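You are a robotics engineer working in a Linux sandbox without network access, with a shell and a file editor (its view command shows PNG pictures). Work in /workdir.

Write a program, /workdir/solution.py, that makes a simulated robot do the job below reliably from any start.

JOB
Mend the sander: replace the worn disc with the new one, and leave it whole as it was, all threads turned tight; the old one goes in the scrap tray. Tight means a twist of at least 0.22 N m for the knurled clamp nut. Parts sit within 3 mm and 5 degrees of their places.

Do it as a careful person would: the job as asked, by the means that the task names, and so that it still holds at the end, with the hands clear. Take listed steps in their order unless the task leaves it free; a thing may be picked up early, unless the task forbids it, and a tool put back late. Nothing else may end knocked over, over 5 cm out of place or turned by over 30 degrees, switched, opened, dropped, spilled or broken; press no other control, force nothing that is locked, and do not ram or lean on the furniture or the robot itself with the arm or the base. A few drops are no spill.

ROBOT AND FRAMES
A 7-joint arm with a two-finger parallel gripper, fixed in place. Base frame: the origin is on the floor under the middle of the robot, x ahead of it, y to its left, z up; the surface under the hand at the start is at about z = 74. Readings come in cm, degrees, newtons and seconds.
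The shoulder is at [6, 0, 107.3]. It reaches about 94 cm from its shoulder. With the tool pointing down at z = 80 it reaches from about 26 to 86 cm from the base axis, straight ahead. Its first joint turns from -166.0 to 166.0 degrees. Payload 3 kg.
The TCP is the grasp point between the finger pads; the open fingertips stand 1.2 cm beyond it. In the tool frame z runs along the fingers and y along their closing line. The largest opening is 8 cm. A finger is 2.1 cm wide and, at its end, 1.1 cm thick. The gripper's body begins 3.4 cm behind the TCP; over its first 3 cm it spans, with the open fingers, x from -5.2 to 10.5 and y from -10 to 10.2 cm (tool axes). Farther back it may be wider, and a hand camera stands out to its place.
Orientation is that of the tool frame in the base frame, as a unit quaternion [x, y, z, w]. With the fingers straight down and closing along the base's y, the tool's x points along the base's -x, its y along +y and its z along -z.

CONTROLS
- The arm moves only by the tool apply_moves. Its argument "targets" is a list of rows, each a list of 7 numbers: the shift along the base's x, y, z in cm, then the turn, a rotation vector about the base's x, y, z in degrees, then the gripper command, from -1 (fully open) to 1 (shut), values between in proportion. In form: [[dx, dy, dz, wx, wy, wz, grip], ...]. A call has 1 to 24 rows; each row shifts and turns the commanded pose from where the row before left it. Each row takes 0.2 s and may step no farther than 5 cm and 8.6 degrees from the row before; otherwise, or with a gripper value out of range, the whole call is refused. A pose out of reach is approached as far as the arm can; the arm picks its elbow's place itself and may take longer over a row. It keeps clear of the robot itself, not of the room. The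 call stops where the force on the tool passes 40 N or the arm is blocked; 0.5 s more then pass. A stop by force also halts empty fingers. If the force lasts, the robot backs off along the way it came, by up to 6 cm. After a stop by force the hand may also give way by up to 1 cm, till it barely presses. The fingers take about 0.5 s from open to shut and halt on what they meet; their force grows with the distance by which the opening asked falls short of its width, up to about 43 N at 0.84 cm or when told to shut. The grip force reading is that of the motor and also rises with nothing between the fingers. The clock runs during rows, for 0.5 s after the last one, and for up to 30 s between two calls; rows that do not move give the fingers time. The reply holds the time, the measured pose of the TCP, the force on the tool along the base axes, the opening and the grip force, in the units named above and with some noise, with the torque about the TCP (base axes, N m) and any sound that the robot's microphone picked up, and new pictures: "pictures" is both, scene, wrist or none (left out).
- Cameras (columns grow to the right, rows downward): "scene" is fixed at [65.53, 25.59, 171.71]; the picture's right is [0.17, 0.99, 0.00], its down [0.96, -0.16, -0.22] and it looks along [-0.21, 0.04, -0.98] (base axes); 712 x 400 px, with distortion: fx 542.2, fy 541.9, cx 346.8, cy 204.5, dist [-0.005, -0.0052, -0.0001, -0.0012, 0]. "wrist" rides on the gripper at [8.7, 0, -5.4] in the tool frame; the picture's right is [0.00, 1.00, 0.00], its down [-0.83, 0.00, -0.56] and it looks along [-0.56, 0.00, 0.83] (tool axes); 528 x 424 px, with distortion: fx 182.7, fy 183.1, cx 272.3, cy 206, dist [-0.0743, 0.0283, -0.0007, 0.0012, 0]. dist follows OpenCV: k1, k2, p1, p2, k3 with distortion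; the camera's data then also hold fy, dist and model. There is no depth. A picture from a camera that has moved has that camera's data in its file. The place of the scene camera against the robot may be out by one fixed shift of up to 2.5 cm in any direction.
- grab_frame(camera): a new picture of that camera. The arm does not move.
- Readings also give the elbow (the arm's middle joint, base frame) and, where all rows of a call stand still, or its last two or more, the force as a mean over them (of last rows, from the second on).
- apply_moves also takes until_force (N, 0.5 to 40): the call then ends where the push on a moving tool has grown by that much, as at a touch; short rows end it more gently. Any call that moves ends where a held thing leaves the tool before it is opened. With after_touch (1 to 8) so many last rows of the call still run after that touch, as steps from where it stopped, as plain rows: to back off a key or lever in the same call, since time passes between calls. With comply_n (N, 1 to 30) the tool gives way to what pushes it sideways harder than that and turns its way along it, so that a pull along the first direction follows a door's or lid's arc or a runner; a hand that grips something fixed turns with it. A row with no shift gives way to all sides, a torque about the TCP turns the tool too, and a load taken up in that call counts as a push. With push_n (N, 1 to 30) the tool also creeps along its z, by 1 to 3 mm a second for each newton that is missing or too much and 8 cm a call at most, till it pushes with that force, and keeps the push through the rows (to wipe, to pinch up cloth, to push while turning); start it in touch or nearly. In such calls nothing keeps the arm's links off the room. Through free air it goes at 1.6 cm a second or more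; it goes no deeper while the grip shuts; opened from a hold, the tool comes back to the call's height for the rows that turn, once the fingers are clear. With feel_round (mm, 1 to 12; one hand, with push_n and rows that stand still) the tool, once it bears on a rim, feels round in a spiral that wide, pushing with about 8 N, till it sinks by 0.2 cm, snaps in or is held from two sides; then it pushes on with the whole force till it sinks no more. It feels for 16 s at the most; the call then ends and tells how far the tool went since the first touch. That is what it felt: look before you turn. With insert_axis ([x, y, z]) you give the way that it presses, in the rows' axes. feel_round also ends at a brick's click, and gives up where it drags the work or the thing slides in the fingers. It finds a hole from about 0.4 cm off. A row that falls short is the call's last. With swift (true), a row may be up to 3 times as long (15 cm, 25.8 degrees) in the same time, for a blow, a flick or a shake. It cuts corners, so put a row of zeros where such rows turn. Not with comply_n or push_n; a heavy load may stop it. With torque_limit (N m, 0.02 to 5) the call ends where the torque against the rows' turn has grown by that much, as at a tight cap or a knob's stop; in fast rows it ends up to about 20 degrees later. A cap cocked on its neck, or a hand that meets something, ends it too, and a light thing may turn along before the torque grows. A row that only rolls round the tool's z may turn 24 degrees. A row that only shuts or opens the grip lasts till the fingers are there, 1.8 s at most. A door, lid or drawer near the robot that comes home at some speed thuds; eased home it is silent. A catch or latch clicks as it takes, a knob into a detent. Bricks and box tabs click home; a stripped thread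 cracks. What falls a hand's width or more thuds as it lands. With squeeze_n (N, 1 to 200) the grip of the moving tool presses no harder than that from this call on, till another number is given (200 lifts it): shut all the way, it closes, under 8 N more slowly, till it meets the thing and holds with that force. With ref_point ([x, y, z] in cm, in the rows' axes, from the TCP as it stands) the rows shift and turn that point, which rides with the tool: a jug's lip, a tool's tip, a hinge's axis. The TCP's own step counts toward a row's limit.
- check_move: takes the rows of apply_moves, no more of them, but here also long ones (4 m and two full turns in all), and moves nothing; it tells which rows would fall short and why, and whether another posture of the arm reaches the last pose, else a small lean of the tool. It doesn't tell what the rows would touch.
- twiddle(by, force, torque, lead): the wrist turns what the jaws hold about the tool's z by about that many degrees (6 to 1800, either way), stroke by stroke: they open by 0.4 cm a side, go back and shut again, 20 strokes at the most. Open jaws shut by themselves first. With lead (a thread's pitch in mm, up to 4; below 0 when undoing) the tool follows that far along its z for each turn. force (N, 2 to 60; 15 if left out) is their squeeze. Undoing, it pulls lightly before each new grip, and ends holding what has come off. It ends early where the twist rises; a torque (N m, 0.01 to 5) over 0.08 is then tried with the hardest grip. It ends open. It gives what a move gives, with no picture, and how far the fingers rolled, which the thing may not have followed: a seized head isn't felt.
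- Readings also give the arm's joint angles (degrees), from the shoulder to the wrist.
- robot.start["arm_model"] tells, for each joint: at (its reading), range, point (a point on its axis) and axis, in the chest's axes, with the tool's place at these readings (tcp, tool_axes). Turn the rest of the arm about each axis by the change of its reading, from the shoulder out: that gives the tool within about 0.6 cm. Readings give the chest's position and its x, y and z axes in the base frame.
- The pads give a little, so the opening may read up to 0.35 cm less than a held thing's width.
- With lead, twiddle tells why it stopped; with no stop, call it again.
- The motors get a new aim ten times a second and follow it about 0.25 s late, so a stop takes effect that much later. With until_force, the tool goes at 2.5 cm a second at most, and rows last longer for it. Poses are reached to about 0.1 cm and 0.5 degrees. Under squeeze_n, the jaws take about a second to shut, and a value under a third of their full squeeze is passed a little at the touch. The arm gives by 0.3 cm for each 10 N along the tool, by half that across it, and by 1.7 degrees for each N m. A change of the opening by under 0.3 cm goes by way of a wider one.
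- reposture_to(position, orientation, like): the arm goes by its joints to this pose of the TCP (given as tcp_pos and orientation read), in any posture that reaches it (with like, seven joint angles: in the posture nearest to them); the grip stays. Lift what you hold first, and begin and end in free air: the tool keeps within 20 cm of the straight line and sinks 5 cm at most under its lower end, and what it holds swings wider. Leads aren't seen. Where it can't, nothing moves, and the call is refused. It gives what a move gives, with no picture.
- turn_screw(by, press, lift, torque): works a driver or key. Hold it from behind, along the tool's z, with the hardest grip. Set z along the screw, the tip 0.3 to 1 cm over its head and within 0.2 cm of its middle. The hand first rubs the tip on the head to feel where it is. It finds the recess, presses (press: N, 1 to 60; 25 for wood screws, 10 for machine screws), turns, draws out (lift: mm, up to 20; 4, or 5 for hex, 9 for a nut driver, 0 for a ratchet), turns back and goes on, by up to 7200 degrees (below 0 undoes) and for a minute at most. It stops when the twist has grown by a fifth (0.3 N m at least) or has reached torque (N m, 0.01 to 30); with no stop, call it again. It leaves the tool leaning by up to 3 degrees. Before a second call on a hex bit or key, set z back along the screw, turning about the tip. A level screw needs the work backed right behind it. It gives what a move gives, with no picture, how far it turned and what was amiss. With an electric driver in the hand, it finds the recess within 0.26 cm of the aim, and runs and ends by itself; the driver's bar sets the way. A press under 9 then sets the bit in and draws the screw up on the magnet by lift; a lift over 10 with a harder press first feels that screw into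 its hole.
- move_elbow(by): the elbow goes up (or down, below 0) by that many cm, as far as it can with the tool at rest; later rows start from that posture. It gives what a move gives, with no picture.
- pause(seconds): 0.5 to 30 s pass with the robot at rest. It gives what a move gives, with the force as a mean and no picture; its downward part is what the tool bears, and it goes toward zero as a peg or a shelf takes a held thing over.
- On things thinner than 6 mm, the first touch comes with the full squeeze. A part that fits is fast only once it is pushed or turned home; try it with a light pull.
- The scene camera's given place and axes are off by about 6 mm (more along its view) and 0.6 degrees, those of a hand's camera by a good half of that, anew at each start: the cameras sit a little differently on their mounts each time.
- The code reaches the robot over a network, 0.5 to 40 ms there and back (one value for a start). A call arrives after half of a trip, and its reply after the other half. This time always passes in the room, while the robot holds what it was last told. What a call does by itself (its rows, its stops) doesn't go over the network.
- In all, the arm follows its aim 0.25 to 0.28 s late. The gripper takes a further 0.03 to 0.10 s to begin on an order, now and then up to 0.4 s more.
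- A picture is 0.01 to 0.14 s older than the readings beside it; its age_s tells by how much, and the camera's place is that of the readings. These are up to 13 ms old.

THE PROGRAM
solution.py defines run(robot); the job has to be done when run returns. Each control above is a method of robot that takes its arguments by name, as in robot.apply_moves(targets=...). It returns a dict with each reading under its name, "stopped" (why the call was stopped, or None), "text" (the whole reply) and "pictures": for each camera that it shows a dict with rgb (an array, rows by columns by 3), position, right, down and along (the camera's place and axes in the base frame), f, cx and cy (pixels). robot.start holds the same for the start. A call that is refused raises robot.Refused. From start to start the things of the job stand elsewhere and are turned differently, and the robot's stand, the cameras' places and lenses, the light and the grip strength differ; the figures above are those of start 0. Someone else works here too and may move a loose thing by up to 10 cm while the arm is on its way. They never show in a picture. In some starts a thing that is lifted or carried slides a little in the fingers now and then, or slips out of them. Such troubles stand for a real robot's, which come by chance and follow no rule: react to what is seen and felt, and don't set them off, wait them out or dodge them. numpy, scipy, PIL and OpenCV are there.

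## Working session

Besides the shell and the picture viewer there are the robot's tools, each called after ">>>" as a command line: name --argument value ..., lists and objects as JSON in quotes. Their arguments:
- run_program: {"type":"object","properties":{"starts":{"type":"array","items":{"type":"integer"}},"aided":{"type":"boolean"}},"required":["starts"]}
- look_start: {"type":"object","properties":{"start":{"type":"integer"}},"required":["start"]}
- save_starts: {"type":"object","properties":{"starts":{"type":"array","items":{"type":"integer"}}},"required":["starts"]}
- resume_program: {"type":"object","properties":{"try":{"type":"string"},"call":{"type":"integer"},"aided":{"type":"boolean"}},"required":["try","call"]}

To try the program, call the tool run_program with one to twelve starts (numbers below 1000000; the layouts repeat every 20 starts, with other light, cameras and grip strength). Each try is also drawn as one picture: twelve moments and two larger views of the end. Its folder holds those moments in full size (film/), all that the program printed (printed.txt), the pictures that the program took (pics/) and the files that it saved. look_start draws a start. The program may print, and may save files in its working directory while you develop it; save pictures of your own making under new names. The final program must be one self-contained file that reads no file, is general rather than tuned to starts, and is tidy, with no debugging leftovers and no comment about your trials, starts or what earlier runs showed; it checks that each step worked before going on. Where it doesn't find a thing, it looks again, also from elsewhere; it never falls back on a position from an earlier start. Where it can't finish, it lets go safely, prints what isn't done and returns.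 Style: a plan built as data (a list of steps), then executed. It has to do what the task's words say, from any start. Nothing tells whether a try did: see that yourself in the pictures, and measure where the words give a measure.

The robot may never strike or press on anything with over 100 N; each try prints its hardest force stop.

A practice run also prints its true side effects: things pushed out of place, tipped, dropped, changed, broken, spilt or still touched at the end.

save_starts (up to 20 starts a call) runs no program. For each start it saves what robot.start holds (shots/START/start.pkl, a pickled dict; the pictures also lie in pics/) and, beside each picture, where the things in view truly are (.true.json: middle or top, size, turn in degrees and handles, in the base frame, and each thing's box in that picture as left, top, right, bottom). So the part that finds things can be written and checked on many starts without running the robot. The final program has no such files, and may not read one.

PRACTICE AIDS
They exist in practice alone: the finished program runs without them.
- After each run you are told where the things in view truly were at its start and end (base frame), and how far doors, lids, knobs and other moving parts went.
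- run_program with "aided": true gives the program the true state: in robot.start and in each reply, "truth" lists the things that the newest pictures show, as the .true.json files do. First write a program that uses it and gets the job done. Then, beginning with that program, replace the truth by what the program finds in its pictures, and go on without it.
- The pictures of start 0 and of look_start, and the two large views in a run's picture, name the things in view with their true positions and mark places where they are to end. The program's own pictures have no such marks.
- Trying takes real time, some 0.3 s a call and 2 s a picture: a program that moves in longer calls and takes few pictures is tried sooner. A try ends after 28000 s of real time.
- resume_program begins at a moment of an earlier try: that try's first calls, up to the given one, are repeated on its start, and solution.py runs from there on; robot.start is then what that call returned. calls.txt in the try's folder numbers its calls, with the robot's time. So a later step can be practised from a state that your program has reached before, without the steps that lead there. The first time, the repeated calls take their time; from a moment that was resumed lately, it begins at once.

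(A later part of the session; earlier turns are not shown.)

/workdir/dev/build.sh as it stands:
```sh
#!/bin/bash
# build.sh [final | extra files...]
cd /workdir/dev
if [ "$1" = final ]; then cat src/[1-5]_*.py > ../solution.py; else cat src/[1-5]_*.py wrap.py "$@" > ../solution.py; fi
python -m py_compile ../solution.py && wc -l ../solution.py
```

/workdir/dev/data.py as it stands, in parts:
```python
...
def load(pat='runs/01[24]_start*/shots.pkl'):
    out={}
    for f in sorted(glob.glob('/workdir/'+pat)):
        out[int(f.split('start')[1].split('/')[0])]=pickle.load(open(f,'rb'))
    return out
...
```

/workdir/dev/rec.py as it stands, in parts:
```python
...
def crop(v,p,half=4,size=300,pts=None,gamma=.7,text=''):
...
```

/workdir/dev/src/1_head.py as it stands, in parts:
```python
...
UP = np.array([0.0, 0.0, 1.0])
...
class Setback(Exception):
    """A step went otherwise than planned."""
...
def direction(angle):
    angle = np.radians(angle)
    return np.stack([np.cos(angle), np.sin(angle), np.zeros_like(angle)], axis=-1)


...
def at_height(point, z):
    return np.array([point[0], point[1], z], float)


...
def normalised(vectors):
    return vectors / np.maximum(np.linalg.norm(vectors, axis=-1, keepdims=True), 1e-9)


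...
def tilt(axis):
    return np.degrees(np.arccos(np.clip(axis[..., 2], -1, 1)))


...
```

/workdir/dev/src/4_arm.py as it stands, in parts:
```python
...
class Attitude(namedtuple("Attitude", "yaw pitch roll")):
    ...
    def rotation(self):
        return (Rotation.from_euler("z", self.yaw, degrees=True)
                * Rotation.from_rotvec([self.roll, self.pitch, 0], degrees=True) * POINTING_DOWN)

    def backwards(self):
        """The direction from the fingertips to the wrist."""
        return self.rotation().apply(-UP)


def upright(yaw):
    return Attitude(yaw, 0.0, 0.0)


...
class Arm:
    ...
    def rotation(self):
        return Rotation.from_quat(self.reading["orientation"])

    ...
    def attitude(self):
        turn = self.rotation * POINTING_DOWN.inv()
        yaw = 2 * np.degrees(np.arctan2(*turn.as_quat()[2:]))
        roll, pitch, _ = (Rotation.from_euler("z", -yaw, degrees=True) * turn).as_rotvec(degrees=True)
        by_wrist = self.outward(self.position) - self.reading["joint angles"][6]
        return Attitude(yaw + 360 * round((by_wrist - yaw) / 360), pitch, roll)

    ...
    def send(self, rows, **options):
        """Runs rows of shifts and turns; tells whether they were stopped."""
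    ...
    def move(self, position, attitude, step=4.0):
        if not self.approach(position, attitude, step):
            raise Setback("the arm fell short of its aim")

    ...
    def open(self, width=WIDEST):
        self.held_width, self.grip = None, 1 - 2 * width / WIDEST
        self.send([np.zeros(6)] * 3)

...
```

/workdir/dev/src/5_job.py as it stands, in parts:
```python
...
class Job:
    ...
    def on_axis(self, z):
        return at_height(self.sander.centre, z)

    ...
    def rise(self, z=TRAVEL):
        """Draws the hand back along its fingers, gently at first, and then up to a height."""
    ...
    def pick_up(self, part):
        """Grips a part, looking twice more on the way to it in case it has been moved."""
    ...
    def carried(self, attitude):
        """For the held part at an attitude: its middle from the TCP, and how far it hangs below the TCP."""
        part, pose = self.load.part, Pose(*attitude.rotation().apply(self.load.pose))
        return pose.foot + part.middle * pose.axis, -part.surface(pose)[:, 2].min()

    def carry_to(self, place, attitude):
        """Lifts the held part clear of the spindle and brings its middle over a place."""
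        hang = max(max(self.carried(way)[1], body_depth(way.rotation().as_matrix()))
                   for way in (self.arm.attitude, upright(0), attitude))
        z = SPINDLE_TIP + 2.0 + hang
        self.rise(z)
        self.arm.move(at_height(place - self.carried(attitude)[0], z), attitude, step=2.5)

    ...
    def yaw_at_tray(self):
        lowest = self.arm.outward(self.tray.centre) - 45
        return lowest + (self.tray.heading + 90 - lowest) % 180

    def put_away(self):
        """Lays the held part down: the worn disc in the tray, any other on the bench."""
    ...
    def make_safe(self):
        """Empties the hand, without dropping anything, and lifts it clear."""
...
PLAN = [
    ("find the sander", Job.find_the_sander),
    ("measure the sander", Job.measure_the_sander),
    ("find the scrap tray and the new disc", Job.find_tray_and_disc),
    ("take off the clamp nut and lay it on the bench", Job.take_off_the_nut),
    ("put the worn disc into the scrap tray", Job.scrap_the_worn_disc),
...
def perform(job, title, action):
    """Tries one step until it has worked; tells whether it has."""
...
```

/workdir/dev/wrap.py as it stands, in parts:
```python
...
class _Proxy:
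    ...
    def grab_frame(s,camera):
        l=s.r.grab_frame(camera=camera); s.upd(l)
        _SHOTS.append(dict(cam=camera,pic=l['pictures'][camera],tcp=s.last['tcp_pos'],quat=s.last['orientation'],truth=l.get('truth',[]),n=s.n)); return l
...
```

>>> run_program --starts '[114,115,116,117,118,119,120,121]'

```text
start 114: the program ran to its end; ended at 706 s after 418 calls; force stops 0; side effects: none; picture: runs/057_start114/film.png
truly, at the start (base frame, cm): new disc middle [32.2, 50.6, 75.4], turned 83.0 degrees; knurled clamp nut middle [45.2, 39.6, 87.1], turned -45.0 degrees; worn disc middle [45.2, 39.6, 84.8], turned -45.0 degrees; scrap tray top [58.7, 24.8, 74.4], turned -45.0 degrees; blue plug middle [76.7, -10.9, 74.7], turned 44.0 degrees
truly, at the end (base frame, cm): new disc middle [45.2, 39.6, 84.8], turned 83.0 degrees; knurled clamp nut middle [45.2, 39.6, 87.1], turned 19.0 degrees; worn disc middle [59.1, 24.6, 75.8], turned -92.0 degrees; scrap tray top [58.7, 24.8, 74.4], turned -45.0 degrees; scrap tray middle [58.7, 24.8, 77.0], turned -45.0 degrees
While trying to screw the clamp nut on: the clamp nut is not where it was.
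Done: the new disc is on, the nut is tight and the worn disc is in the scrap tray.

start 115: the program ran to its end; ended at 1082 s after 727 calls; force stops 0; side effects: none; picture: runs/057_start115/film.png
truly, at the start (base frame, cm): new disc middle [37.5, -4.9, 75.4], turned 76.0 degrees; knurled clamp nut middle [50.0, -9.0, 87.1], turned -90.0 degrees; worn disc middle [50.0, -9.0, 84.8], turned -90.0 degrees; scrap tray top [49.0, -29.0, 74.4], turned -90.0 degrees
truly, at the end (base frame, cm): new disc middle [50.0, -9.0, 84.8], turned 74.0 degrees; knurled clamp nut middle [50.0, -9.0, 87.1], turned 109.0 degrees; worn disc middle [49.1, -29.5, 75.8], turned -122.0 degrees; scrap tray top [49.0, -29.0, 74.4], turned -90.0 degrees; scrap tray middle [49.0, -29.0, 77.0], turned -90.0 degrees
While trying to take off the clamp nut and lay it on the bench: it slipped out of the fingers.
While trying to put the worn disc into the scrap tray: it slipped out of the fingers.
While trying to fit the new disc: the new disc is not where it was.
While trying to fit the new disc: the arm fell short of its aim.
Done: the new disc is on, the nut is tight and the worn disc is in the scrap tray.

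start 116: the program ran to its end; ended at 672 s after 354 calls; force stops 0; side effects: none; picture: runs/057_start116/film.png
truly, at the start (base frame, cm): new disc middle [53.8, 51.0, 75.4], turned -175.0 degrees; knurled clamp nut middle [52.3, 32.5, 87.1], turned -45.0 degrees; worn disc middle [52.3, 32.5, 84.8], turned -45.0 degrees; scrap tray top [65.8, 17.7, 74.4], turned -45.0 degrees; scrap tray middle [65.8, 17.7, 77.0], turned -45.0 degrees
truly, at the end (base frame, cm): new disc middle [52.4, 32.6, 84.8], turned -175.0 degrees; knurled clamp nut middle [52.3, 32.5, 87.1], turned -165.0 degrees; worn disc middle [66.1, 17.2, 75.8], turned -81.0 degrees; scrap tray top [65.8, 17.7, 74.4], turned -45.0 degrees; scrap tray middle [65.8, 17.7, 77.0], turned -45.0 degrees
While trying to screw the clamp nut on: the fingers did not close on it squarely.
Done: the new disc is on, the nut is tight and the worn disc is in the scrap tray.

start 117: the program ran to its end; ended at 645 s after 344 calls; force stops 0; side effects: none; picture: runs/057_start117/film.png
truly, at the start (base frame, cm): new disc middle [21.3, 37.5, 75.4], turned 99.0 degrees; knurled clamp nut middle [38.2, 32.5, 87.1], turned -45.0 degrees; worn disc middle [38.2, 32.5, 84.8], turned -45.0 degrees; scrap tray top [51.6, 17.7, 74.4], turned -45.0 degrees
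truly, at the end (base frame, cm): new disc middle [38.2, 32.5, 84.8], turned 95.0 degrees; knurled clamp nut middle [38.2, 32.5, 87.1], turned 158.0 degrees; worn disc middle [51.7, 17.5, 75.8], turned -92.0 degrees; scrap tray top [51.6, 17.7, 74.4], turned -45.0 degrees; scrap tray middle [51.6, 17.7, 77.0], turned -45.0 degrees
While trying to fit the new disc: the new disc is not where it was.
Done: the new disc is on, the nut is tight and the worn disc is in the scrap tray.

start 118: the program ran to its end; ended at 1085 s after 765 calls; force stops 0; side effects: none; picture: runs/057_start118/film.png
truly, at the start (base frame, cm): new disc middle [48.1, 60.1, 75.4], turned 55.0 degrees; knurled clamp nut middle [55.9, 43.1, 87.1], turned -45.0 degrees; worn disc middle [55.9, 43.1, 84.8], turned -45.0 degrees; scrap tray top [69.3, 28.3, 74.4], turned -45.0 degrees
truly, at the end (base frame, cm): new disc middle [55.9, 43.1, 84.8], turned 57.0 degrees; knurled clamp nut middle [55.9, 43.1, 87.1], turned 146.0 degrees; worn disc middle [69.6, 28.3, 75.8], turned -147.0 degrees; scrap tray top [69.2, 28.4, 74.4], turned -45.0 degrees; scrap tray middle [69.2, 28.4, 77.0], turned -45.0 degrees
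While trying to put the worn disc into the scrap tray: it slipped out of the fingers.
While trying to put the worn disc into the scrap tray: it slipped out of the fingers.
While trying to fit the new disc: it slipped out of the fingers.
While trying to fit the new disc: it slipped out of the fingers.
While trying to fit the new disc: it slipped out of the fingers.
Done: the new disc is on, the nut is tight and the worn disc is in the scrap tray.

start 119: the program ran to its end; ended at 631 s after 370 calls; force stops 0; side effects: none; picture: runs/057_start119/film.png
truly, at the start (base frame, cm): new disc middle [32.9, 49.0, 75.4], turned -51.0 degrees; knurled clamp nut middle [48.8, 43.1, 87.1], turned -45.0 degrees; worn disc middle [48.8, 43.1, 84.8], turned -45.0 degrees; scrap tray top [62.2, 28.3, 74.4], turned -45.0 degrees
truly, at the end (base frame, cm): new disc middle [48.8, 43.1, 84.8], turned -51.0 degrees; knurled clamp nut middle [48.8, 43.1, 87.1], turned 154.0 degrees; worn disc middle [62.8, 28.0, 75.8], turned -92.0 degrees; scrap tray top [62.2, 28.3, 74.4], turned -45.0 degrees; scrap tray middle [62.2, 28.3, 77.0], turned -45.0 degrees
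Done: the new disc is on, the nut is tight and the worn disc is in the scrap tray.

start 120: the program ran to its end; ended at 312 s after 176 calls; force stops 0; side effects: none; picture: runs/057_start120/film.png
truly, at the start (base frame, cm): new disc middle [48.7, 47.2, 75.4], turned -78.0 degrees; knurled clamp nut middle [55.9, 36.1, 87.1], turned -45.0 degrees; worn disc middle [55.9, 36.1, 84.8], turned -45.0 degrees; scrap tray top [69.3, 21.2, 74.4], turned -45.0 degrees
truly, at the end (base frame, cm): new disc middle [48.7, 47.2, 75.4], turned -78.0 degrees; knurled clamp nut middle [59.8, 52.0, 74.9], turned 13.0 degrees; worn disc middle [63.5, 26.9, 77.3], turned 152.0 degrees; scrap tray top [70.7, 19.9, 74.4], turned -46.0 degrees; scrap tray middle [70.7, 19.9, 77.0], turned -46.0 degrees
While trying to put the worn disc into the scrap tray: it slipped out of the fingers.
While trying to put the worn disc into the scrap tray: the worn disc lies so that the hand cannot grip it.
While trying to put the worn disc into the scrap tray: the worn disc lies so that the hand cannot grip it.
While trying to put the worn disc into the scrap tray: the worn disc lies so that the hand cannot grip it.
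Not done: put the worn disc into the scrap tray; fit the new disc; screw the clamp nut on; tighten the clamp nut; take the hand away and look the sander over.

start 121: the program ran to its end; ended at 619 s after 328 calls; force stops 0; side effects: none; picture: runs/057_start121/film.png
truly, at the start (base frame, cm): new disc middle [52.7, 65.9, 75.4], turned 55.0 degrees; knurled clamp nut middle [52.3, 46.7, 87.1], turned -45.0 degrees; worn disc middle [52.3, 46.7, 84.8], turned -45.0 degrees; scrap tray top [65.8, 31.8, 74.4], turned -45.0 degrees; scrap tray middle [65.8, 31.8, 77.0], turned -45.0 degrees
truly, at the end (base frame, cm): new disc middle [52.3, 46.7, 84.8], turned 59.0 degrees; knurled clamp nut middle [52.3, 46.7, 87.1], turned 142.0 degrees; worn disc middle [66.0, 31.9, 75.8], turned -90.0 degrees; scrap tray top [65.8, 31.8, 74.4], turned -45.0 degrees; scrap tray middle [65.8, 31.8, 77.0], turned -45.0 degrees
Done: the new disc is on, the nut is tight and the worn disc is in the scrap tray.
```

View /workdir/runs/057_start120/film.png

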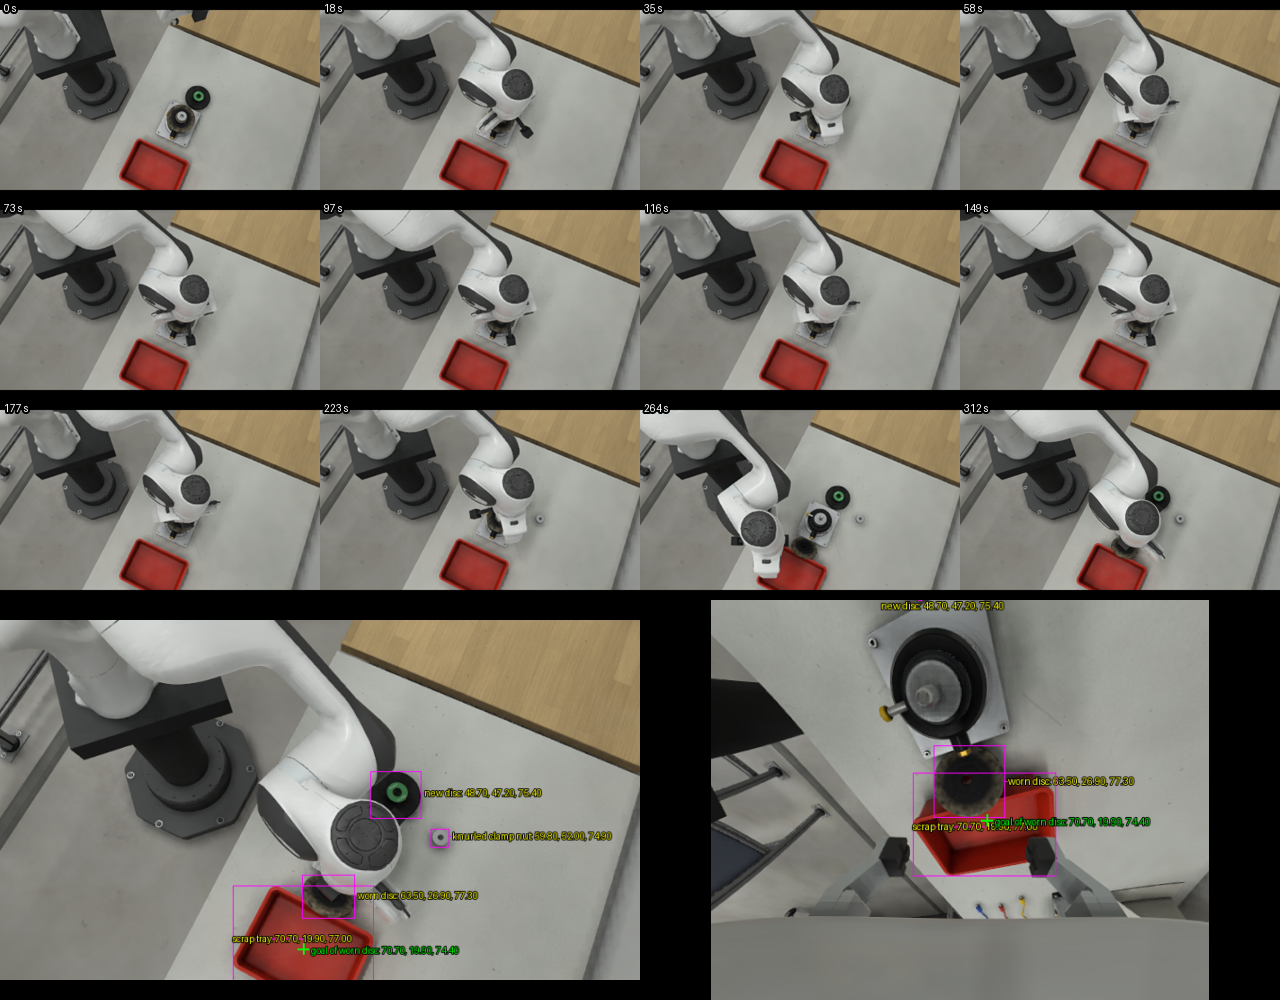

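```bash
cd /workdir; ls runs/057_start120/pics | grep png | tr '\n' ' '; sed -n 100,180p runs/057_start120/calls.txt | tr '\n' ';'
```

```text
000_scene.png 000_wrist.png 001_scene.png 003_wrist.png 006_wrist.png 008_wrist.png 011_wrist.png 013_wrist.png 135_wrist.png 138_wrist.png 151_wrist.png 153_wrist.png 155_wrist.png 157_wrist.png 160_wrist.png 162_wrist.png 164_wrist.png 166_wrist.png 168_wrist.png 170_wrist.png 173_wrist.png 175_wrist.png 177_wrist.png 179_wrist.png 182_wrist.png 185_wrist.png 187_wrist.png 189_wrist.png 191_wrist.png 193_wrist.png 195_wrist.png 199_wrist.png 201_wrist.png 203_wrist.png 205_wrist.png 207_wrist.png 209_wrist.png 211_wrist.png 100 211.7 s apply_moves;101 213.0 s apply_moves;102 215.3 s apply_moves;103 217.3 s apply_moves;104 222.3 s apply_moves;105 222.3 s grab_frame;106 223.3 s apply_moves;107 223.3 s grab_frame;108 224.3 s apply_moves;109 227.0 s apply_moves;110 228.2 s apply_moves;111 229.5 s apply_moves;112 231.8 s apply_moves;113 233.0 s apply_moves;114 235.1 s apply_moves;115 236.4 s apply_moves;116 237.7 s apply_moves;117 238.7 s apply_moves;118 242.6 s apply_moves;119 242.6 s grab_frame;120 244.6 s apply_moves;121 244.6 s grab_frame;122 246.5 s apply_moves;123 246.5 s grab_frame;124 248.5 s apply_moves;125 248.5 s grab_frame;126 250.5 s apply_moves;127 250.5 s grab_frame;128 252.4 s apply_moves;129 252.4 s grab_frame;130 254.4 s apply_moves;131 254.4 s grab_frame;132 258.4 s apply_moves;133 258.4 s grab_frame;134 260.4 s apply_moves;135 260.4 s grab_frame;136 262.3 s apply_moves;137 262.3 s grab_frame;138 264.3 s apply_moves;139 264.3 s grab_frame;140 266.3 s apply_moves;141 266.3 s grab_frame;142 268.2 s apply_moves;143 268.2 s grab_frame;144 270.2 s apply_moves;145 270.2 s grab_frame;146 275.9 s apply_moves;147 276.8 s apply_moves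;148 276.9 s grab_frame;149 278.8 s apply_moves;150 278.8 s grab_frame;151 280.8 s apply_moves;152 280.8 s grab_frame;153 282.7 s apply_moves;154 282.8 s grab_frame;155 284.7 s apply_moves;156 284.7 s grab_frame;157 286.7 s apply_moves;158 286.7 s grab_frame;159 288.6 s apply_moves;160 288.7 s grab_frame;161 294.9 s apply_moves;162 295.9 s apply_moves;163 295.9 s grab_frame;164 297.8 s apply_moves;165 297.9 s grab_frame;166 299.8 s apply_moves;167 299.8 s grab_frame;168 301.8 s apply_moves;169 301.8 s grab_frame;170 303.7 s apply_moves;171 303.7 s grab_frame;172 305.7 s apply_moves;173 305.7 s grab_frame;174 307.7 s apply_moves;175 307.7 s grab_frame;176 312.5 s apply_moves;
```

```bash
cd /workdir; grep -h -B3 -A0 "held thing" runs/0[3-5]*/log.txt | grep -E "held thing" | head -5 | cut -c1-220; echo; grep -c "held thing" runs/0[3-5]*/log.txt | grep -v ":0" | wc -l; grep -h "slipped" runs/*/printed.txt | sort | uniq -c
```

```text
  #113 t 241.7 [55.21, 21.65, 91.99] w 0.01 F [0.5, -0.3, 0.7] T 0.0 stopped in row 8: the held thing left the tool; th []
    #236 t 475.8 [49.77, 53.07, 98.65] w 0.0 F [2.6, -2.0, -2.0] T -0.07 stopped in row 15: the held thing left the tool; t ['heard: thud']
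#280 t 435.1 [28.95, 37.58, 82.41] w 0.0 F [0.0, -0.6, 0.6] T 0.01 stopped in row 4: the held thing left the tool; th []
  #27 t 46.1 [22.7, 41.78, 79.74] w 0.0 F [-0.4, 0.9, -0.1] T -0.04 stopped in row 9: the held thing left the tool; th []
  #376 t 649.1 [16.24, 54.24, 92.0] w 0.0 F [-0.8, 0.5, 0.3] T 0.02 stopped in row 6: the held thing left the tool; th []

17
      1 0 it slipped out of the fingers
      1 10 it slipped out of the fingers
      1 3 SETBACK it slipped out of the fingers
      1 5 it slipped out of the fingers
      2 6 it slipped out of the fingers
      1 8 it slipped out of the fingers
      1 9 it slipped out of the fingers
      1 While trying to collect: it slipped out of the fingers.
      1 While trying to drop: it slipped out of the fingers.
     60 While trying to fit the new disc: it slipped out of the fingers.
     32 While trying to put the worn disc into the scrap tray: it slipped out of the fingers.
     56 While trying to screw the clamp nut on: it slipped out of the fingers.
      8 While trying to take off the clamp nut and lay it on the bench: it slipped out of the fingers.
```

```bash
cd /workdir; python - <<'EOF'
from PIL import Image
fs=['151','153','155','157','160','162']
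ims=[Image.open(f'runs/057_start120/pics/{f}_wrist.png') for f in fs]
W=Image.new('RGB',(528*3,330*2))
for i,im in enumerate(ims): W.paste(im.crop((0,0,528,330)),(528*(i%3),330*(i//3)))
W.save('dev/v.png')
EOF
```

```text
(no output)
```

View /workdir/dev/v.png

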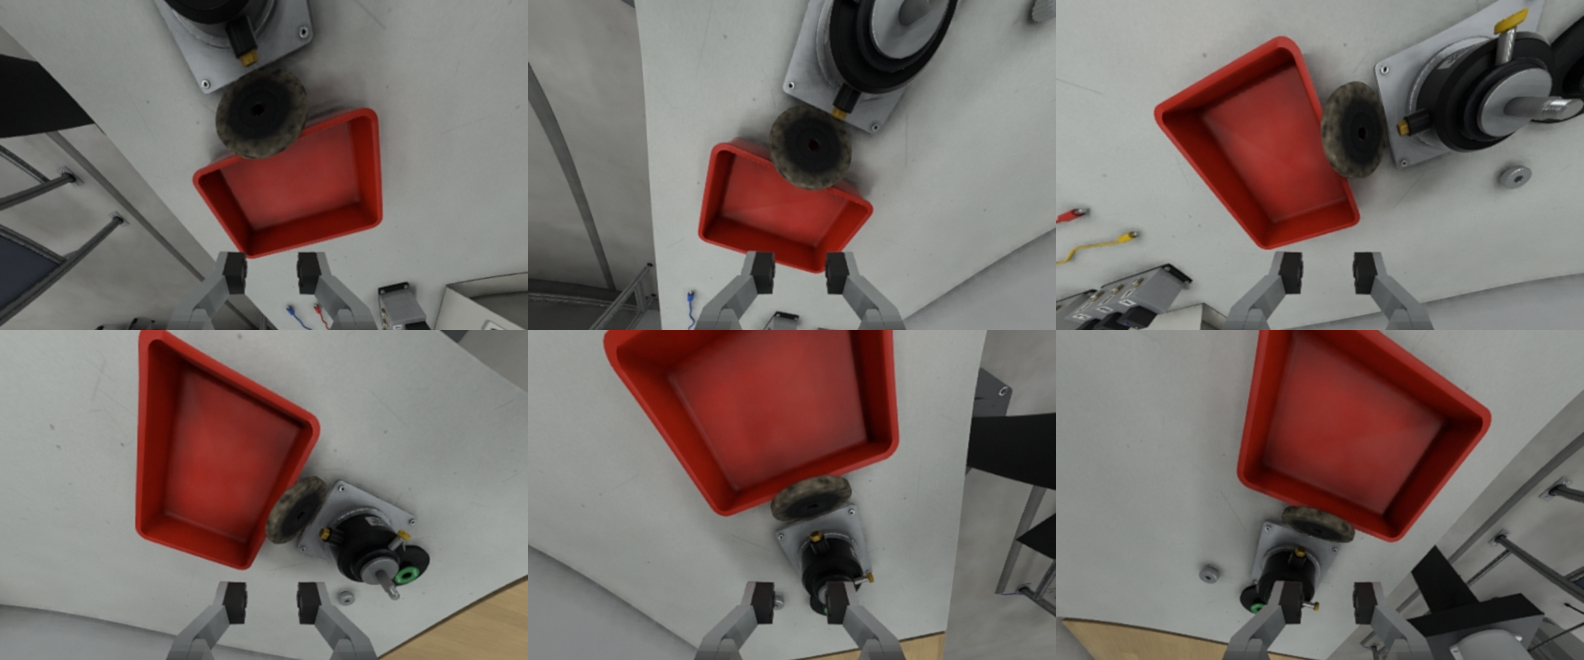

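```bash
cd /workdir/dev; cat > x18.py <<'EOF'

MODES='HHLLSC'
def _see(k='worn'):
    _S['px'].grab_frame('wrist'); t=_T[k]; j=_S['job']; c=np.array(t['centre'],float)-j.on_axis(0); h=j.sander.heading
    return 'at %.1f %.1f z %.1f tilt %s'%(c@direction(h),c@direction(h+90),c[2],t['tilt'])
def _get(job):
    for _ in range(4):
        job.pick_up(job.worn)
        if tilt(job.arm.rotation.apply(job.load.pose.axis))<10 and tilt(job.arm.attitude.backwards())<2: return
        job.put_away()
    raise Setback('not square')
import builtins
_out=[]
def _trial(job):
    arm=job.arm; h=job.sander.heading; fw,sd=direction(h),direction(h+90)
    for k in range(12):
        said=[]; pr=builtins.print; builtins.print=lambda s,*a: said.append(s.split(': ')[-1][:28])
        ok=perform(job,'get',_get); builtins.print=pr
        if _out: print(_out.pop(),'OK' if ok else 'STUCK '+_see(),said if said else '')
        if not ok or k==11: break
        try:
            m=_random.choice(MODES); att=upright(job.yaw_at_tray()); hang=job.carried(att)[1]
            tc=job.tray.centre
            if m=='H': d=_random.uniform(1,18); p=job.on_axis(89.2)+d*fw
            if m=='L': d=_random.uniform(10,18); p=job.on_axis(81.5)+d*fw
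            if m=='S': d=_random.uniform(1,10); p=job.on_axis(89.2)+d*sd
            if m=='C':
                d=_random.uniform(5,14); p=at_height(tc,81.5)+d*normalised(10*sd-7.5*fw)
            job.carry_to(p,att); arm.move(p-at_height(job.carried(att)[0],0)+hang*UP,att,step=2.5)
            arm.open(6); job.load=None; arm.send([np.zeros(6)]*3); job.worn.last_seen=arm.position; job.rise()
            _out.append('%s %.1f -> %s'%(m,d,_see()))
        except Setback as e:
            job.make_safe()
PLAN[4:]=[('trial',_trial)]
EOF
./build.sh x18.py
```

```text
1414 ../solution.py
```

>>> run_program --starts '[102,103,104,105,106,107,108,109,110,111,112,115]' --aided true

```text
start 102: the program ran to its end; ended at 440 s after 268 calls; force stops 0; side effects: head disc worn was dropped, not set down; picture: runs/058_start102/film.png
truly, at the start (base frame, cm): new disc middle [34.0, 50.3, 75.4], turned -169.0 degrees; knurled clamp nut middle [48.8, 43.1, 87.1], turned -45.0 degrees; worn disc middle [48.8, 43.1, 84.8], turned -45.0 degrees; scrap tray top [62.2, 28.3, 74.4], turned -45.0 degrees
truly, at the end (base frame, cm): new disc middle [34.0, 50.3, 75.4], turned -169.0 degrees; knurled clamp nut middle [46.6, 59.0, 74.9], turned 16.0 degrees; worn disc middle [66.5, 62.6, 75.4], turned 93.0 degrees; scrap tray top [63.0, 27.3, 74.4], turned -44.0 degrees; scrap tray middle [63.0, 27.3, 77.0], turned -44.0 degrees
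H 2.6 -> at 11.5 0.1 z 78.5 tilt 109 OK 
S 5.8 -> at -0.8 26.3 z 75.4 tilt 180 STUCK at -0.8 26.3 z 75.4 tilt 180 ['there is no room to turn the', 'there is no room to turn the', 'there is no room to turn the']
Done: the new disc is on, the nut is tight and the worn disc is in the scrap tray.

start 103: the program ran to its end; ended at 457 s after 288 calls; force stops 0; side effects: head disc worn was dropped, not set down; picture: runs/058_start103/film.png
truly, at the start (base frame, cm): new disc middle [38.6, 40.3, 75.4], turned 37.0 degrees; knurled clamp nut middle [48.8, 29.0, 87.1], turned -45.0 degrees; worn disc middle [48.8, 29.0, 84.8], turned -45.0 degrees; scrap tray top [62.2, 14.1, 74.4], turned -45.0 degrees; scrap tray middle [62.2, 14.1, 77.0], turned -45.0 degrees
truly, at the end (base frame, cm): new disc middle [38.6, 40.3, 75.4], turned 37.0 degrees; knurled clamp nut middle [55.0, 46.9, 74.9], turned -44.0 degrees; worn disc middle [63.5, 13.6, 75.8], turned -81.0 degrees; scrap tray top [62.4, 14.2, 74.4], turned -45.0 degrees; scrap tray middle [62.4, 14.2, 77.0], turned -45.0 degrees
C 7.2 -> at 18.9 2.7 z 75.8 tilt 0 OK 
L 13.4 -> at 17.9 -0.3 z 75.8 tilt 0 OK 
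H 12.7 -> at 21.3 -0.1 z 75.8 tilt 180 STUCK at 21.3 -0.1 z 75.8 tilt 180 ['there is no room to turn the', 'there is no room to turn the', 'there is no room to turn the']
Done: the new disc is on, the nut is tight and the worn disc is in the scrap tray.

start 104: the program ran to its end; ended at 796 s after 520 calls; force stops 0; side effects: none; picture: runs/058_start104/film.png
truly, at the start (base frame, cm): new disc middle [19.0, 46.7, 75.4], turned -130.0 degrees; knurled clamp nut middle [38.2, 39.6, 87.1], turned -45.0 degrees; worn disc middle [38.2, 39.6, 84.8], turned -45.0 degrees; scrap tray top [51.6, 24.7, 74.4], turned -45.0 degrees
truly, at the end (base frame, cm): new disc middle [19.0, 46.7, 75.4], turned -130.0 degrees; knurled clamp nut middle [46.3, 59.6, 74.9], turned -45.0 degrees; worn disc middle [52.8, 24.9, 75.8], turned 101.0 degrees; scrap tray top [52.1, 24.1, 74.4], turned -44.0 degrees; scrap tray middle [52.1, 24.1, 77.0], turned -44.0 degrees; yellow plug middle [78.8, -0.3, 74.7], turned 44.0 degrees
C 8.9 -> at 14.9 5.8 z 81.4 tilt 0 OK 
L 13.2 -> at 17.1 -1.6 z 78.4 tilt 38 OK 
H 10.2 -> at 11.2 -1.4 z 81.3 tilt 7 OK 
H 7.8 -> at 9.6 -0.0 z 81.3 tilt 2 OK 
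H 1.2 -> at 7.2 -11.6 z 75.9 tilt 6 OK 
L 14.7 -> at 20.7 -0.4 z 75.8 tilt 180 STUCK at 20.7 -0.4 z 75.8 tilt 180 ['there is no room to turn the', 'there is no room to turn the', 'there is no room to turn the']
Done: the new disc is on, the nut is tight and the worn disc is in the scrap tray.

start 105: the program ran to its end; ended at 318 s after 187 calls; force stops 0; side effects: head disc worn was dropped, not set down; picture: runs/058_start105/film.png
truly, at the start (base frame, cm): new disc middle [41.2, 59.4, 75.4], turned -133.0 degrees; knurled clamp nut middle [52.3, 39.6, 87.1], turned -45.0 degrees; worn disc middle [52.3, 39.6, 84.8], turned -45.0 degrees; scrap tray top [65.8, 24.8, 74.4], turned -45.0 degrees; scrap tray middle [65.8, 24.8, 77.0], turned -45.0 degrees
truly, at the end (base frame, cm): new disc middle [41.2, 59.4, 75.4], turned -133.0 degrees; knurled clamp nut middle [56.4, 57.4, 74.9], turned -50.0 degrees; worn disc middle [61.5, 31.7, 76.9], turned -166.0 degrees; scrap tray top [67.9, 22.6, 74.4], turned -50.0 degrees; scrap tray middle [67.9, 22.6, 77.0], turned -50.0 degrees
H 6.9 -> at 12.1 0.7 z 76.9 tilt 140 STUCK at 12.1 0.7 z 76.9 tilt 140 ['the worn disc lies so that t', 'the worn disc lies so that t', 'the worn disc lies so that t']
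Done: the new disc is on, the nut is tight and the worn disc is in the scrap tray.

start 106: the program ran to its end; ended at 703 s after 458 calls; force stops 0; side effects: head disc worn was dropped, not set down; picture: runs/058_start106/film.png
truly, at the start (base frame, cm): new disc middle [47.7, 48.0, 75.4], turned -28.0 degrees; knurled clamp nut middle [55.9, 36.1, 87.1], turned -45.0 degrees; worn disc middle [55.9, 36.1, 84.8], turned -45.0 degrees; scrap tray top [69.3, 21.2, 74.4], turned -45.0 degrees; scrap tray middle [69.3, 21.2, 77.0], turned -45.0 degrees
truly, at the end (base frame, cm): new disc middle [47.7, 48.0, 75.4], turned -28.0 degrees; knurled clamp nut middle [59.9, 52.1, 74.9], turned 10.0 degrees; worn disc middle [71.2, 20.6, 75.8], turned 169.0 degrees; scrap tray top [69.2, 21.3, 74.4], turned -44.0 degrees; scrap tray middle [69.2, 21.3, 77.0], turned -44.0 degrees; yellow plug middle [96.5, -3.9, 74.7], turned 44.0 degrees
S 9.7 -> at -0.1 13.4 z 75.4 tilt 0 OK 
L 14.2 -> at 18.6 -0.8 z 75.8 tilt 0 OK 
C 7.0 -> at 19.0 3.4 z 75.8 tilt 0 OK 
C 5.5 -> at 17.8 3.3 z 75.8 tilt 0 OK 
H 11.3 -> at 17.8 -0.4 z 75.8 tilt 0 OK 
L 13.0 -> at 17.8 0.4 z 75.8 tilt 0 OK 
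H 15.5 -> at 21.8 0.3 z 75.8 tilt 180 STUCK at 21.8 0.3 z 75.8 tilt 180 ['there is no room to turn the', 'there is no room to turn the', 'there is no room to turn the']
Done: the new disc is on, the nut is tight and the worn disc is in the scrap tray.

start 107: the program ran to its end; ended at 594 s after 379 calls; force stops 0; side effects: none; picture: runs/058_start107/film.png
truly, at the start (base frame, cm): new disc middle [41.6, 59.4, 75.4], turned -2.0 degrees; knurled clamp nut middle [48.8, 43.1, 87.1], turned -45.0 degrees; worn disc middle [48.8, 43.1, 84.8], turned -45.0 degrees; scrap tray top [62.2, 28.3, 74.4], turned -45.0 degrees
truly, at the end (base frame, cm): new disc middle [41.6, 59.4, 75.4], turned -2.0 degrees; knurled clamp nut middle [56.8, 57.2, 74.9], turned -11.0 degrees; worn disc middle [52.3, 55.2, 75.5], turned -70.0 degrees; scrap tray top [62.1, 28.5, 74.4], turned -44.0 degrees; scrap tray middle [62.1, 28.5, 77.0], turned -44.0 degrees
L 11.6 -> at 11.3 0.2 z 81.3 tilt 5 OK 
S 3.1 -> at 1.2 13.2 z 76.4 tilt 12 OK ['the worn disc is not where i']
H 12.6 -> at 12.5 -1.0 z 81.4 tilt 0 OK 
S 2.4 -> at -5.9 11.1 z 75.5 tilt 177 STUCK at -5.9 11.1 z 75.5 tilt 177 ['there is no room to turn the', 'there is no room to turn the', 'there is no room to turn the']
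Done: the new disc is on, the nut is tight and the worn disc is in the scrap tray.

start 108: the program ran to its end; ended at 646 s after 416 calls; force stops 0; side effects: head disc worn was dropped, not set down; picture: runs/058_start108/film.png
truly, at the start (base frame, cm): new disc middle [34.3, 37.5, 75.4], turned 35.0 degrees; knurled clamp nut middle [48.8, 29.0, 87.1], turned -45.0 degrees; worn disc middle [48.8, 29.0, 84.8], turned -45.0 degrees; scrap tray top [62.2, 14.1, 74.4], turned -45.0 degrees; scrap tray middle [62.2, 14.1, 77.0], turned -45.0 degrees
truly, at the end (base frame, cm): new disc middle [34.3, 37.5, 75.4], turned 35.0 degrees; knurled clamp nut middle [60.8, 47.0, 74.9], turned -46.0 degrees; worn disc middle [59.2, 32.7, 75.4], turned 139.0 degrees; scrap tray top [62.0, 14.5, 74.4], turned -44.0 degrees; scrap tray middle [62.0, 14.5, 77.0], turned -44.0 degrees
L 10.7 -> at 10.1 -0.1 z 81.3 tilt 2 OK 
S 4.1 -> at 0.2 10.8 z 75.9 tilt 6 OK 
L 16.6 -> at 19.6 -2.5 z 75.8 tilt 0 OK ['the worn disc is not where i']
H 16.9 -> at 18.1 -0.1 z 75.8 tilt 0 OK 
S 9.3 -> at 4.6 10.0 z 75.4 tilt 180 STUCK at 4.6 10.0 z 75.4 tilt 180 ['there is no room to turn the', 'there is no room to turn the', 'there is no room to turn the']
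Done: the new disc is on, the nut is tight and the worn disc is in the scrap tray.

start 109: the program ran to its end; ended at 578 s after 356 calls; force stops 0; side effects: head disc worn was dropped, not set down; picture: runs/058_start109/film.png
truly, at the start (base frame, cm): new disc middle [38.8, 53.9, 75.4], turned 169.0 degrees; knurled clamp nut middle [45.3, 39.6, 87.1], turned -45.0 degrees; worn disc middle [45.3, 39.6, 84.8], turned -45.0 degrees; scrap tray top [58.7, 24.7, 74.4], turned -45.0 degrees
truly, at the end (base frame, cm): new disc middle [38.8, 53.9, 75.4], turned 169.0 degrees; knurled clamp nut middle [64.8, 49.0, 74.9], turned 8.0 degrees; worn disc middle [52.2, 54.8, 75.4], turned 36.0 degrees; scrap tray top [58.5, 24.8, 74.4], turned -45.0 degrees; scrap tray middle [58.5, 24.8, 77.0], turned -45.0 degrees
C 7.1 -> at 19.5 3.2 z 75.8 tilt 0 OK 
S 7.7 -> at -0.9 18.4 z 75.4 tilt 180 OK 
L 15.6 -> at 17.9 -0.2 z 75.8 tilt 0 OK 
S 9.4 -> at -5.6 15.8 z 75.4 tilt 180 STUCK at -5.6 15.8 z 75.4 tilt 180 ['there is no room to turn the', 'there is no room to turn the', 'there is no room to turn the']
Done: the new disc is on, the nut is tight and the worn disc is in the scrap tray.

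start 110: the program ran to its end; ended at 518 s after 327 calls; force stops 0; side effects: head disc worn was dropped, not set down; picture: runs/058_start110/film.png
truly, at the start (base frame, cm): new disc middle [35.7, 60.5, 75.4], turned 157.0 degrees; knurled clamp nut middle [45.3, 46.7, 87.1], turned -45.0 degrees; worn disc middle [45.3, 46.7, 84.8], turned -45.0 degrees; scrap tray top [58.7, 31.8, 74.4], turned -45.0 degrees
truly, at the end (base frame, cm): new disc middle [35.7, 60.5, 75.4], turned 157.0 degrees; knurled clamp nut middle [45.2, 62.7, 74.9], turned 18.0 degrees; worn disc middle [60.0, 31.9, 75.8], turned 29.0 degrees; scrap tray top [59.1, 31.4, 74.4], turned -45.0 degrees; scrap tray middle [59.1, 31.4, 77.0], turned -45.0 degrees; yellow plug middle [85.9, 6.8, 74.7], turned 44.0 degrees
L 14.7 -> at 18.8 0.5 z 75.8 tilt 0 OK 
L 11.0 -> at 11.0 -0.1 z 81.3 tilt 3 OK 
C 11.1 -> at 13.3 7.2 z 81.4 tilt 0 OK 
C 9.9 -> at 13.6 6.7 z 81.4 tilt 0 OK 
H 16.4 -> at 20.9 -0.4 z 75.8 tilt 180 STUCK at 20.9 -0.4 z 75.8 tilt 180 ['there is no room to turn the', 'there is no room to turn the', 'there is no room to turn the']
Done: the new disc is on, the nut is tight and the worn disc is in the scrap tray.

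start 111: the program ran to its end; ended at 791 s after 535 calls; force stops 0; side effects: none; picture: runs/058_start111/film.png
truly, at the start (base frame, cm): new disc middle [35.7, 51.8, 75.4], turned -40.0 degrees; knurled clamp nut middle [45.2, 32.5, 87.1], turned -45.0 degrees; worn disc middle [45.2, 32.5, 84.8], turned -45.0 degrees; scrap tray top [58.7, 17.7, 74.4], turned -45.0 degrees
truly, at the end (base frame, cm): new disc middle [35.7, 51.8, 75.4], turned -40.0 degrees; knurled clamp nut middle [57.6, 51.3, 74.9], turned -48.0 degrees; worn disc middle [49.7, 37.5, 79.1], turned -135.0 degrees; scrap tray top [58.2, 18.1, 74.4], turned -44.0 degrees; scrap tray middle [58.2, 18.1, 77.0], turned -44.0 degrees
L 17.2 -> at 18.4 0.0 z 75.8 tilt 0 OK 
C 7.0 -> at 18.8 3.0 z 75.8 tilt 0 OK 
H 8.2 -> at 10.2 0.5 z 81.3 tilt 3 OK 
S 6.2 -> at 2.6 17.7 z 75.4 tilt 180 OK 
C 10.4 -> at 13.0 7.4 z 81.4 tilt 0 OK 
C 5.7 -> at 17.5 3.7 z 75.8 tilt 0 OK 
L 14.2 -> at 17.5 0.2 z 75.8 tilt 0 OK 
S 1.3 -> at -0.5 6.6 z 79.1 tilt 66 STUCK at -0.5 6.6 z 79.1 tilt 66 ['the worn disc lies so that t', 'the worn disc lies so that t', 'the worn disc lies so that t']
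Done: the new disc is on, the nut is tight and the worn disc is in the scrap tray.

start 112: the program ran to its end; ended at 1068 s after 704 calls; force stops 0; side effects: head disc worn was dropped, not set down; picture: runs/058_start112/film.png
truly, at the start (base frame, cm): new disc middle [22.7, 42.0, 75.4], turned -105.0 degrees; knurled clamp nut middle [45.2, 32.5, 87.1], turned -45.0 degrees; worn disc middle [45.2, 32.5, 84.8], turned -45.0 degrees; scrap tray top [58.7, 17.7, 74.4], turned -45.0 degrees; scrap tray middle [58.7, 17.7, 77.0], turned -45.0 degrees
truly, at the end (base frame, cm): new disc middle [22.7, 42.0, 75.4], turned -105.0 degrees; knurled clamp nut middle [51.0, 50.5, 74.9], turned -53.0 degrees; worn disc middle [53.9, 27.2, 79.8], turned -111.0 degrees; scrap tray middle [58.6, 17.7, 77.0], turned -46.0 degrees
H 16.2 -> at 18.7 -0.6 z 75.8 tilt 0 OK 
S 1.1 -> at 3.8 11.3 z 75.9 tilt 6 OK ['the place for the worn disc ']
S 8.5 -> at 0.1 24.2 z 75.4 tilt 180 OK 
H 17.6 -> at 17.6 0.0 z 75.8 tilt 0 OK ['the worn disc is not where i']
S 4.1 -> at -0.4 27.2 z 75.4 tilt 180 OK 
L 17.3 -> at 19.9 0.4 z 75.8 tilt 0 OK 
S 7.6 -> at -0.5 23.1 z 75.4 tilt 180 OK 
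H 1.6 -> at 9.9 2.5 z 79.8 tilt 177 STUCK at 9.9 2.5 z 79.8 tilt 177 ['there is no room to turn the', 'there is no room to turn the', 'there is no room to turn the']
Done: the new disc is on, the nut is tight and the worn disc is in the scrap tray.

start 115: the program ran to its end; ended at 366 s after 218 calls; force stops 0; side effects: head disc worn was dropped, not set down; picture: runs/058_start115/film.png
truly, at the start (base frame, cm): new disc middle [37.5, -4.9, 75.4], turned 76.0 degrees; knurled clamp nut middle [50.0, -9.0, 87.1], turned -90.0 degrees; worn disc middle [50.0, -9.0, 84.8], turned -90.0 degrees; scrap tray top [49.0, -29.0, 74.4], turned -90.0 degrees
truly, at the end (base frame, cm): new disc middle [37.5, -4.9, 75.4], turned 76.0 degrees; knurled clamp nut middle [62.0, 4.9, 74.9], turned -87.0 degrees; worn disc middle [49.6, -30.9, 75.8], turned 122.0 degrees; scrap tray top [49.0, -29.1, 74.4], turned -90.0 degrees; scrap tray middle [49.0, -29.1, 77.0], turned -90.0 degrees
H 13.0 -> at 21.9 -0.4 z 75.8 tilt 180 STUCK at 21.9 -0.4 z 75.8 tilt 180 ['there is no room to turn the', 'there is no room to turn the', 'there is no room to turn the']
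Done: the new disc is on, the nut is tight and the worn disc is in the scrap tray.
```

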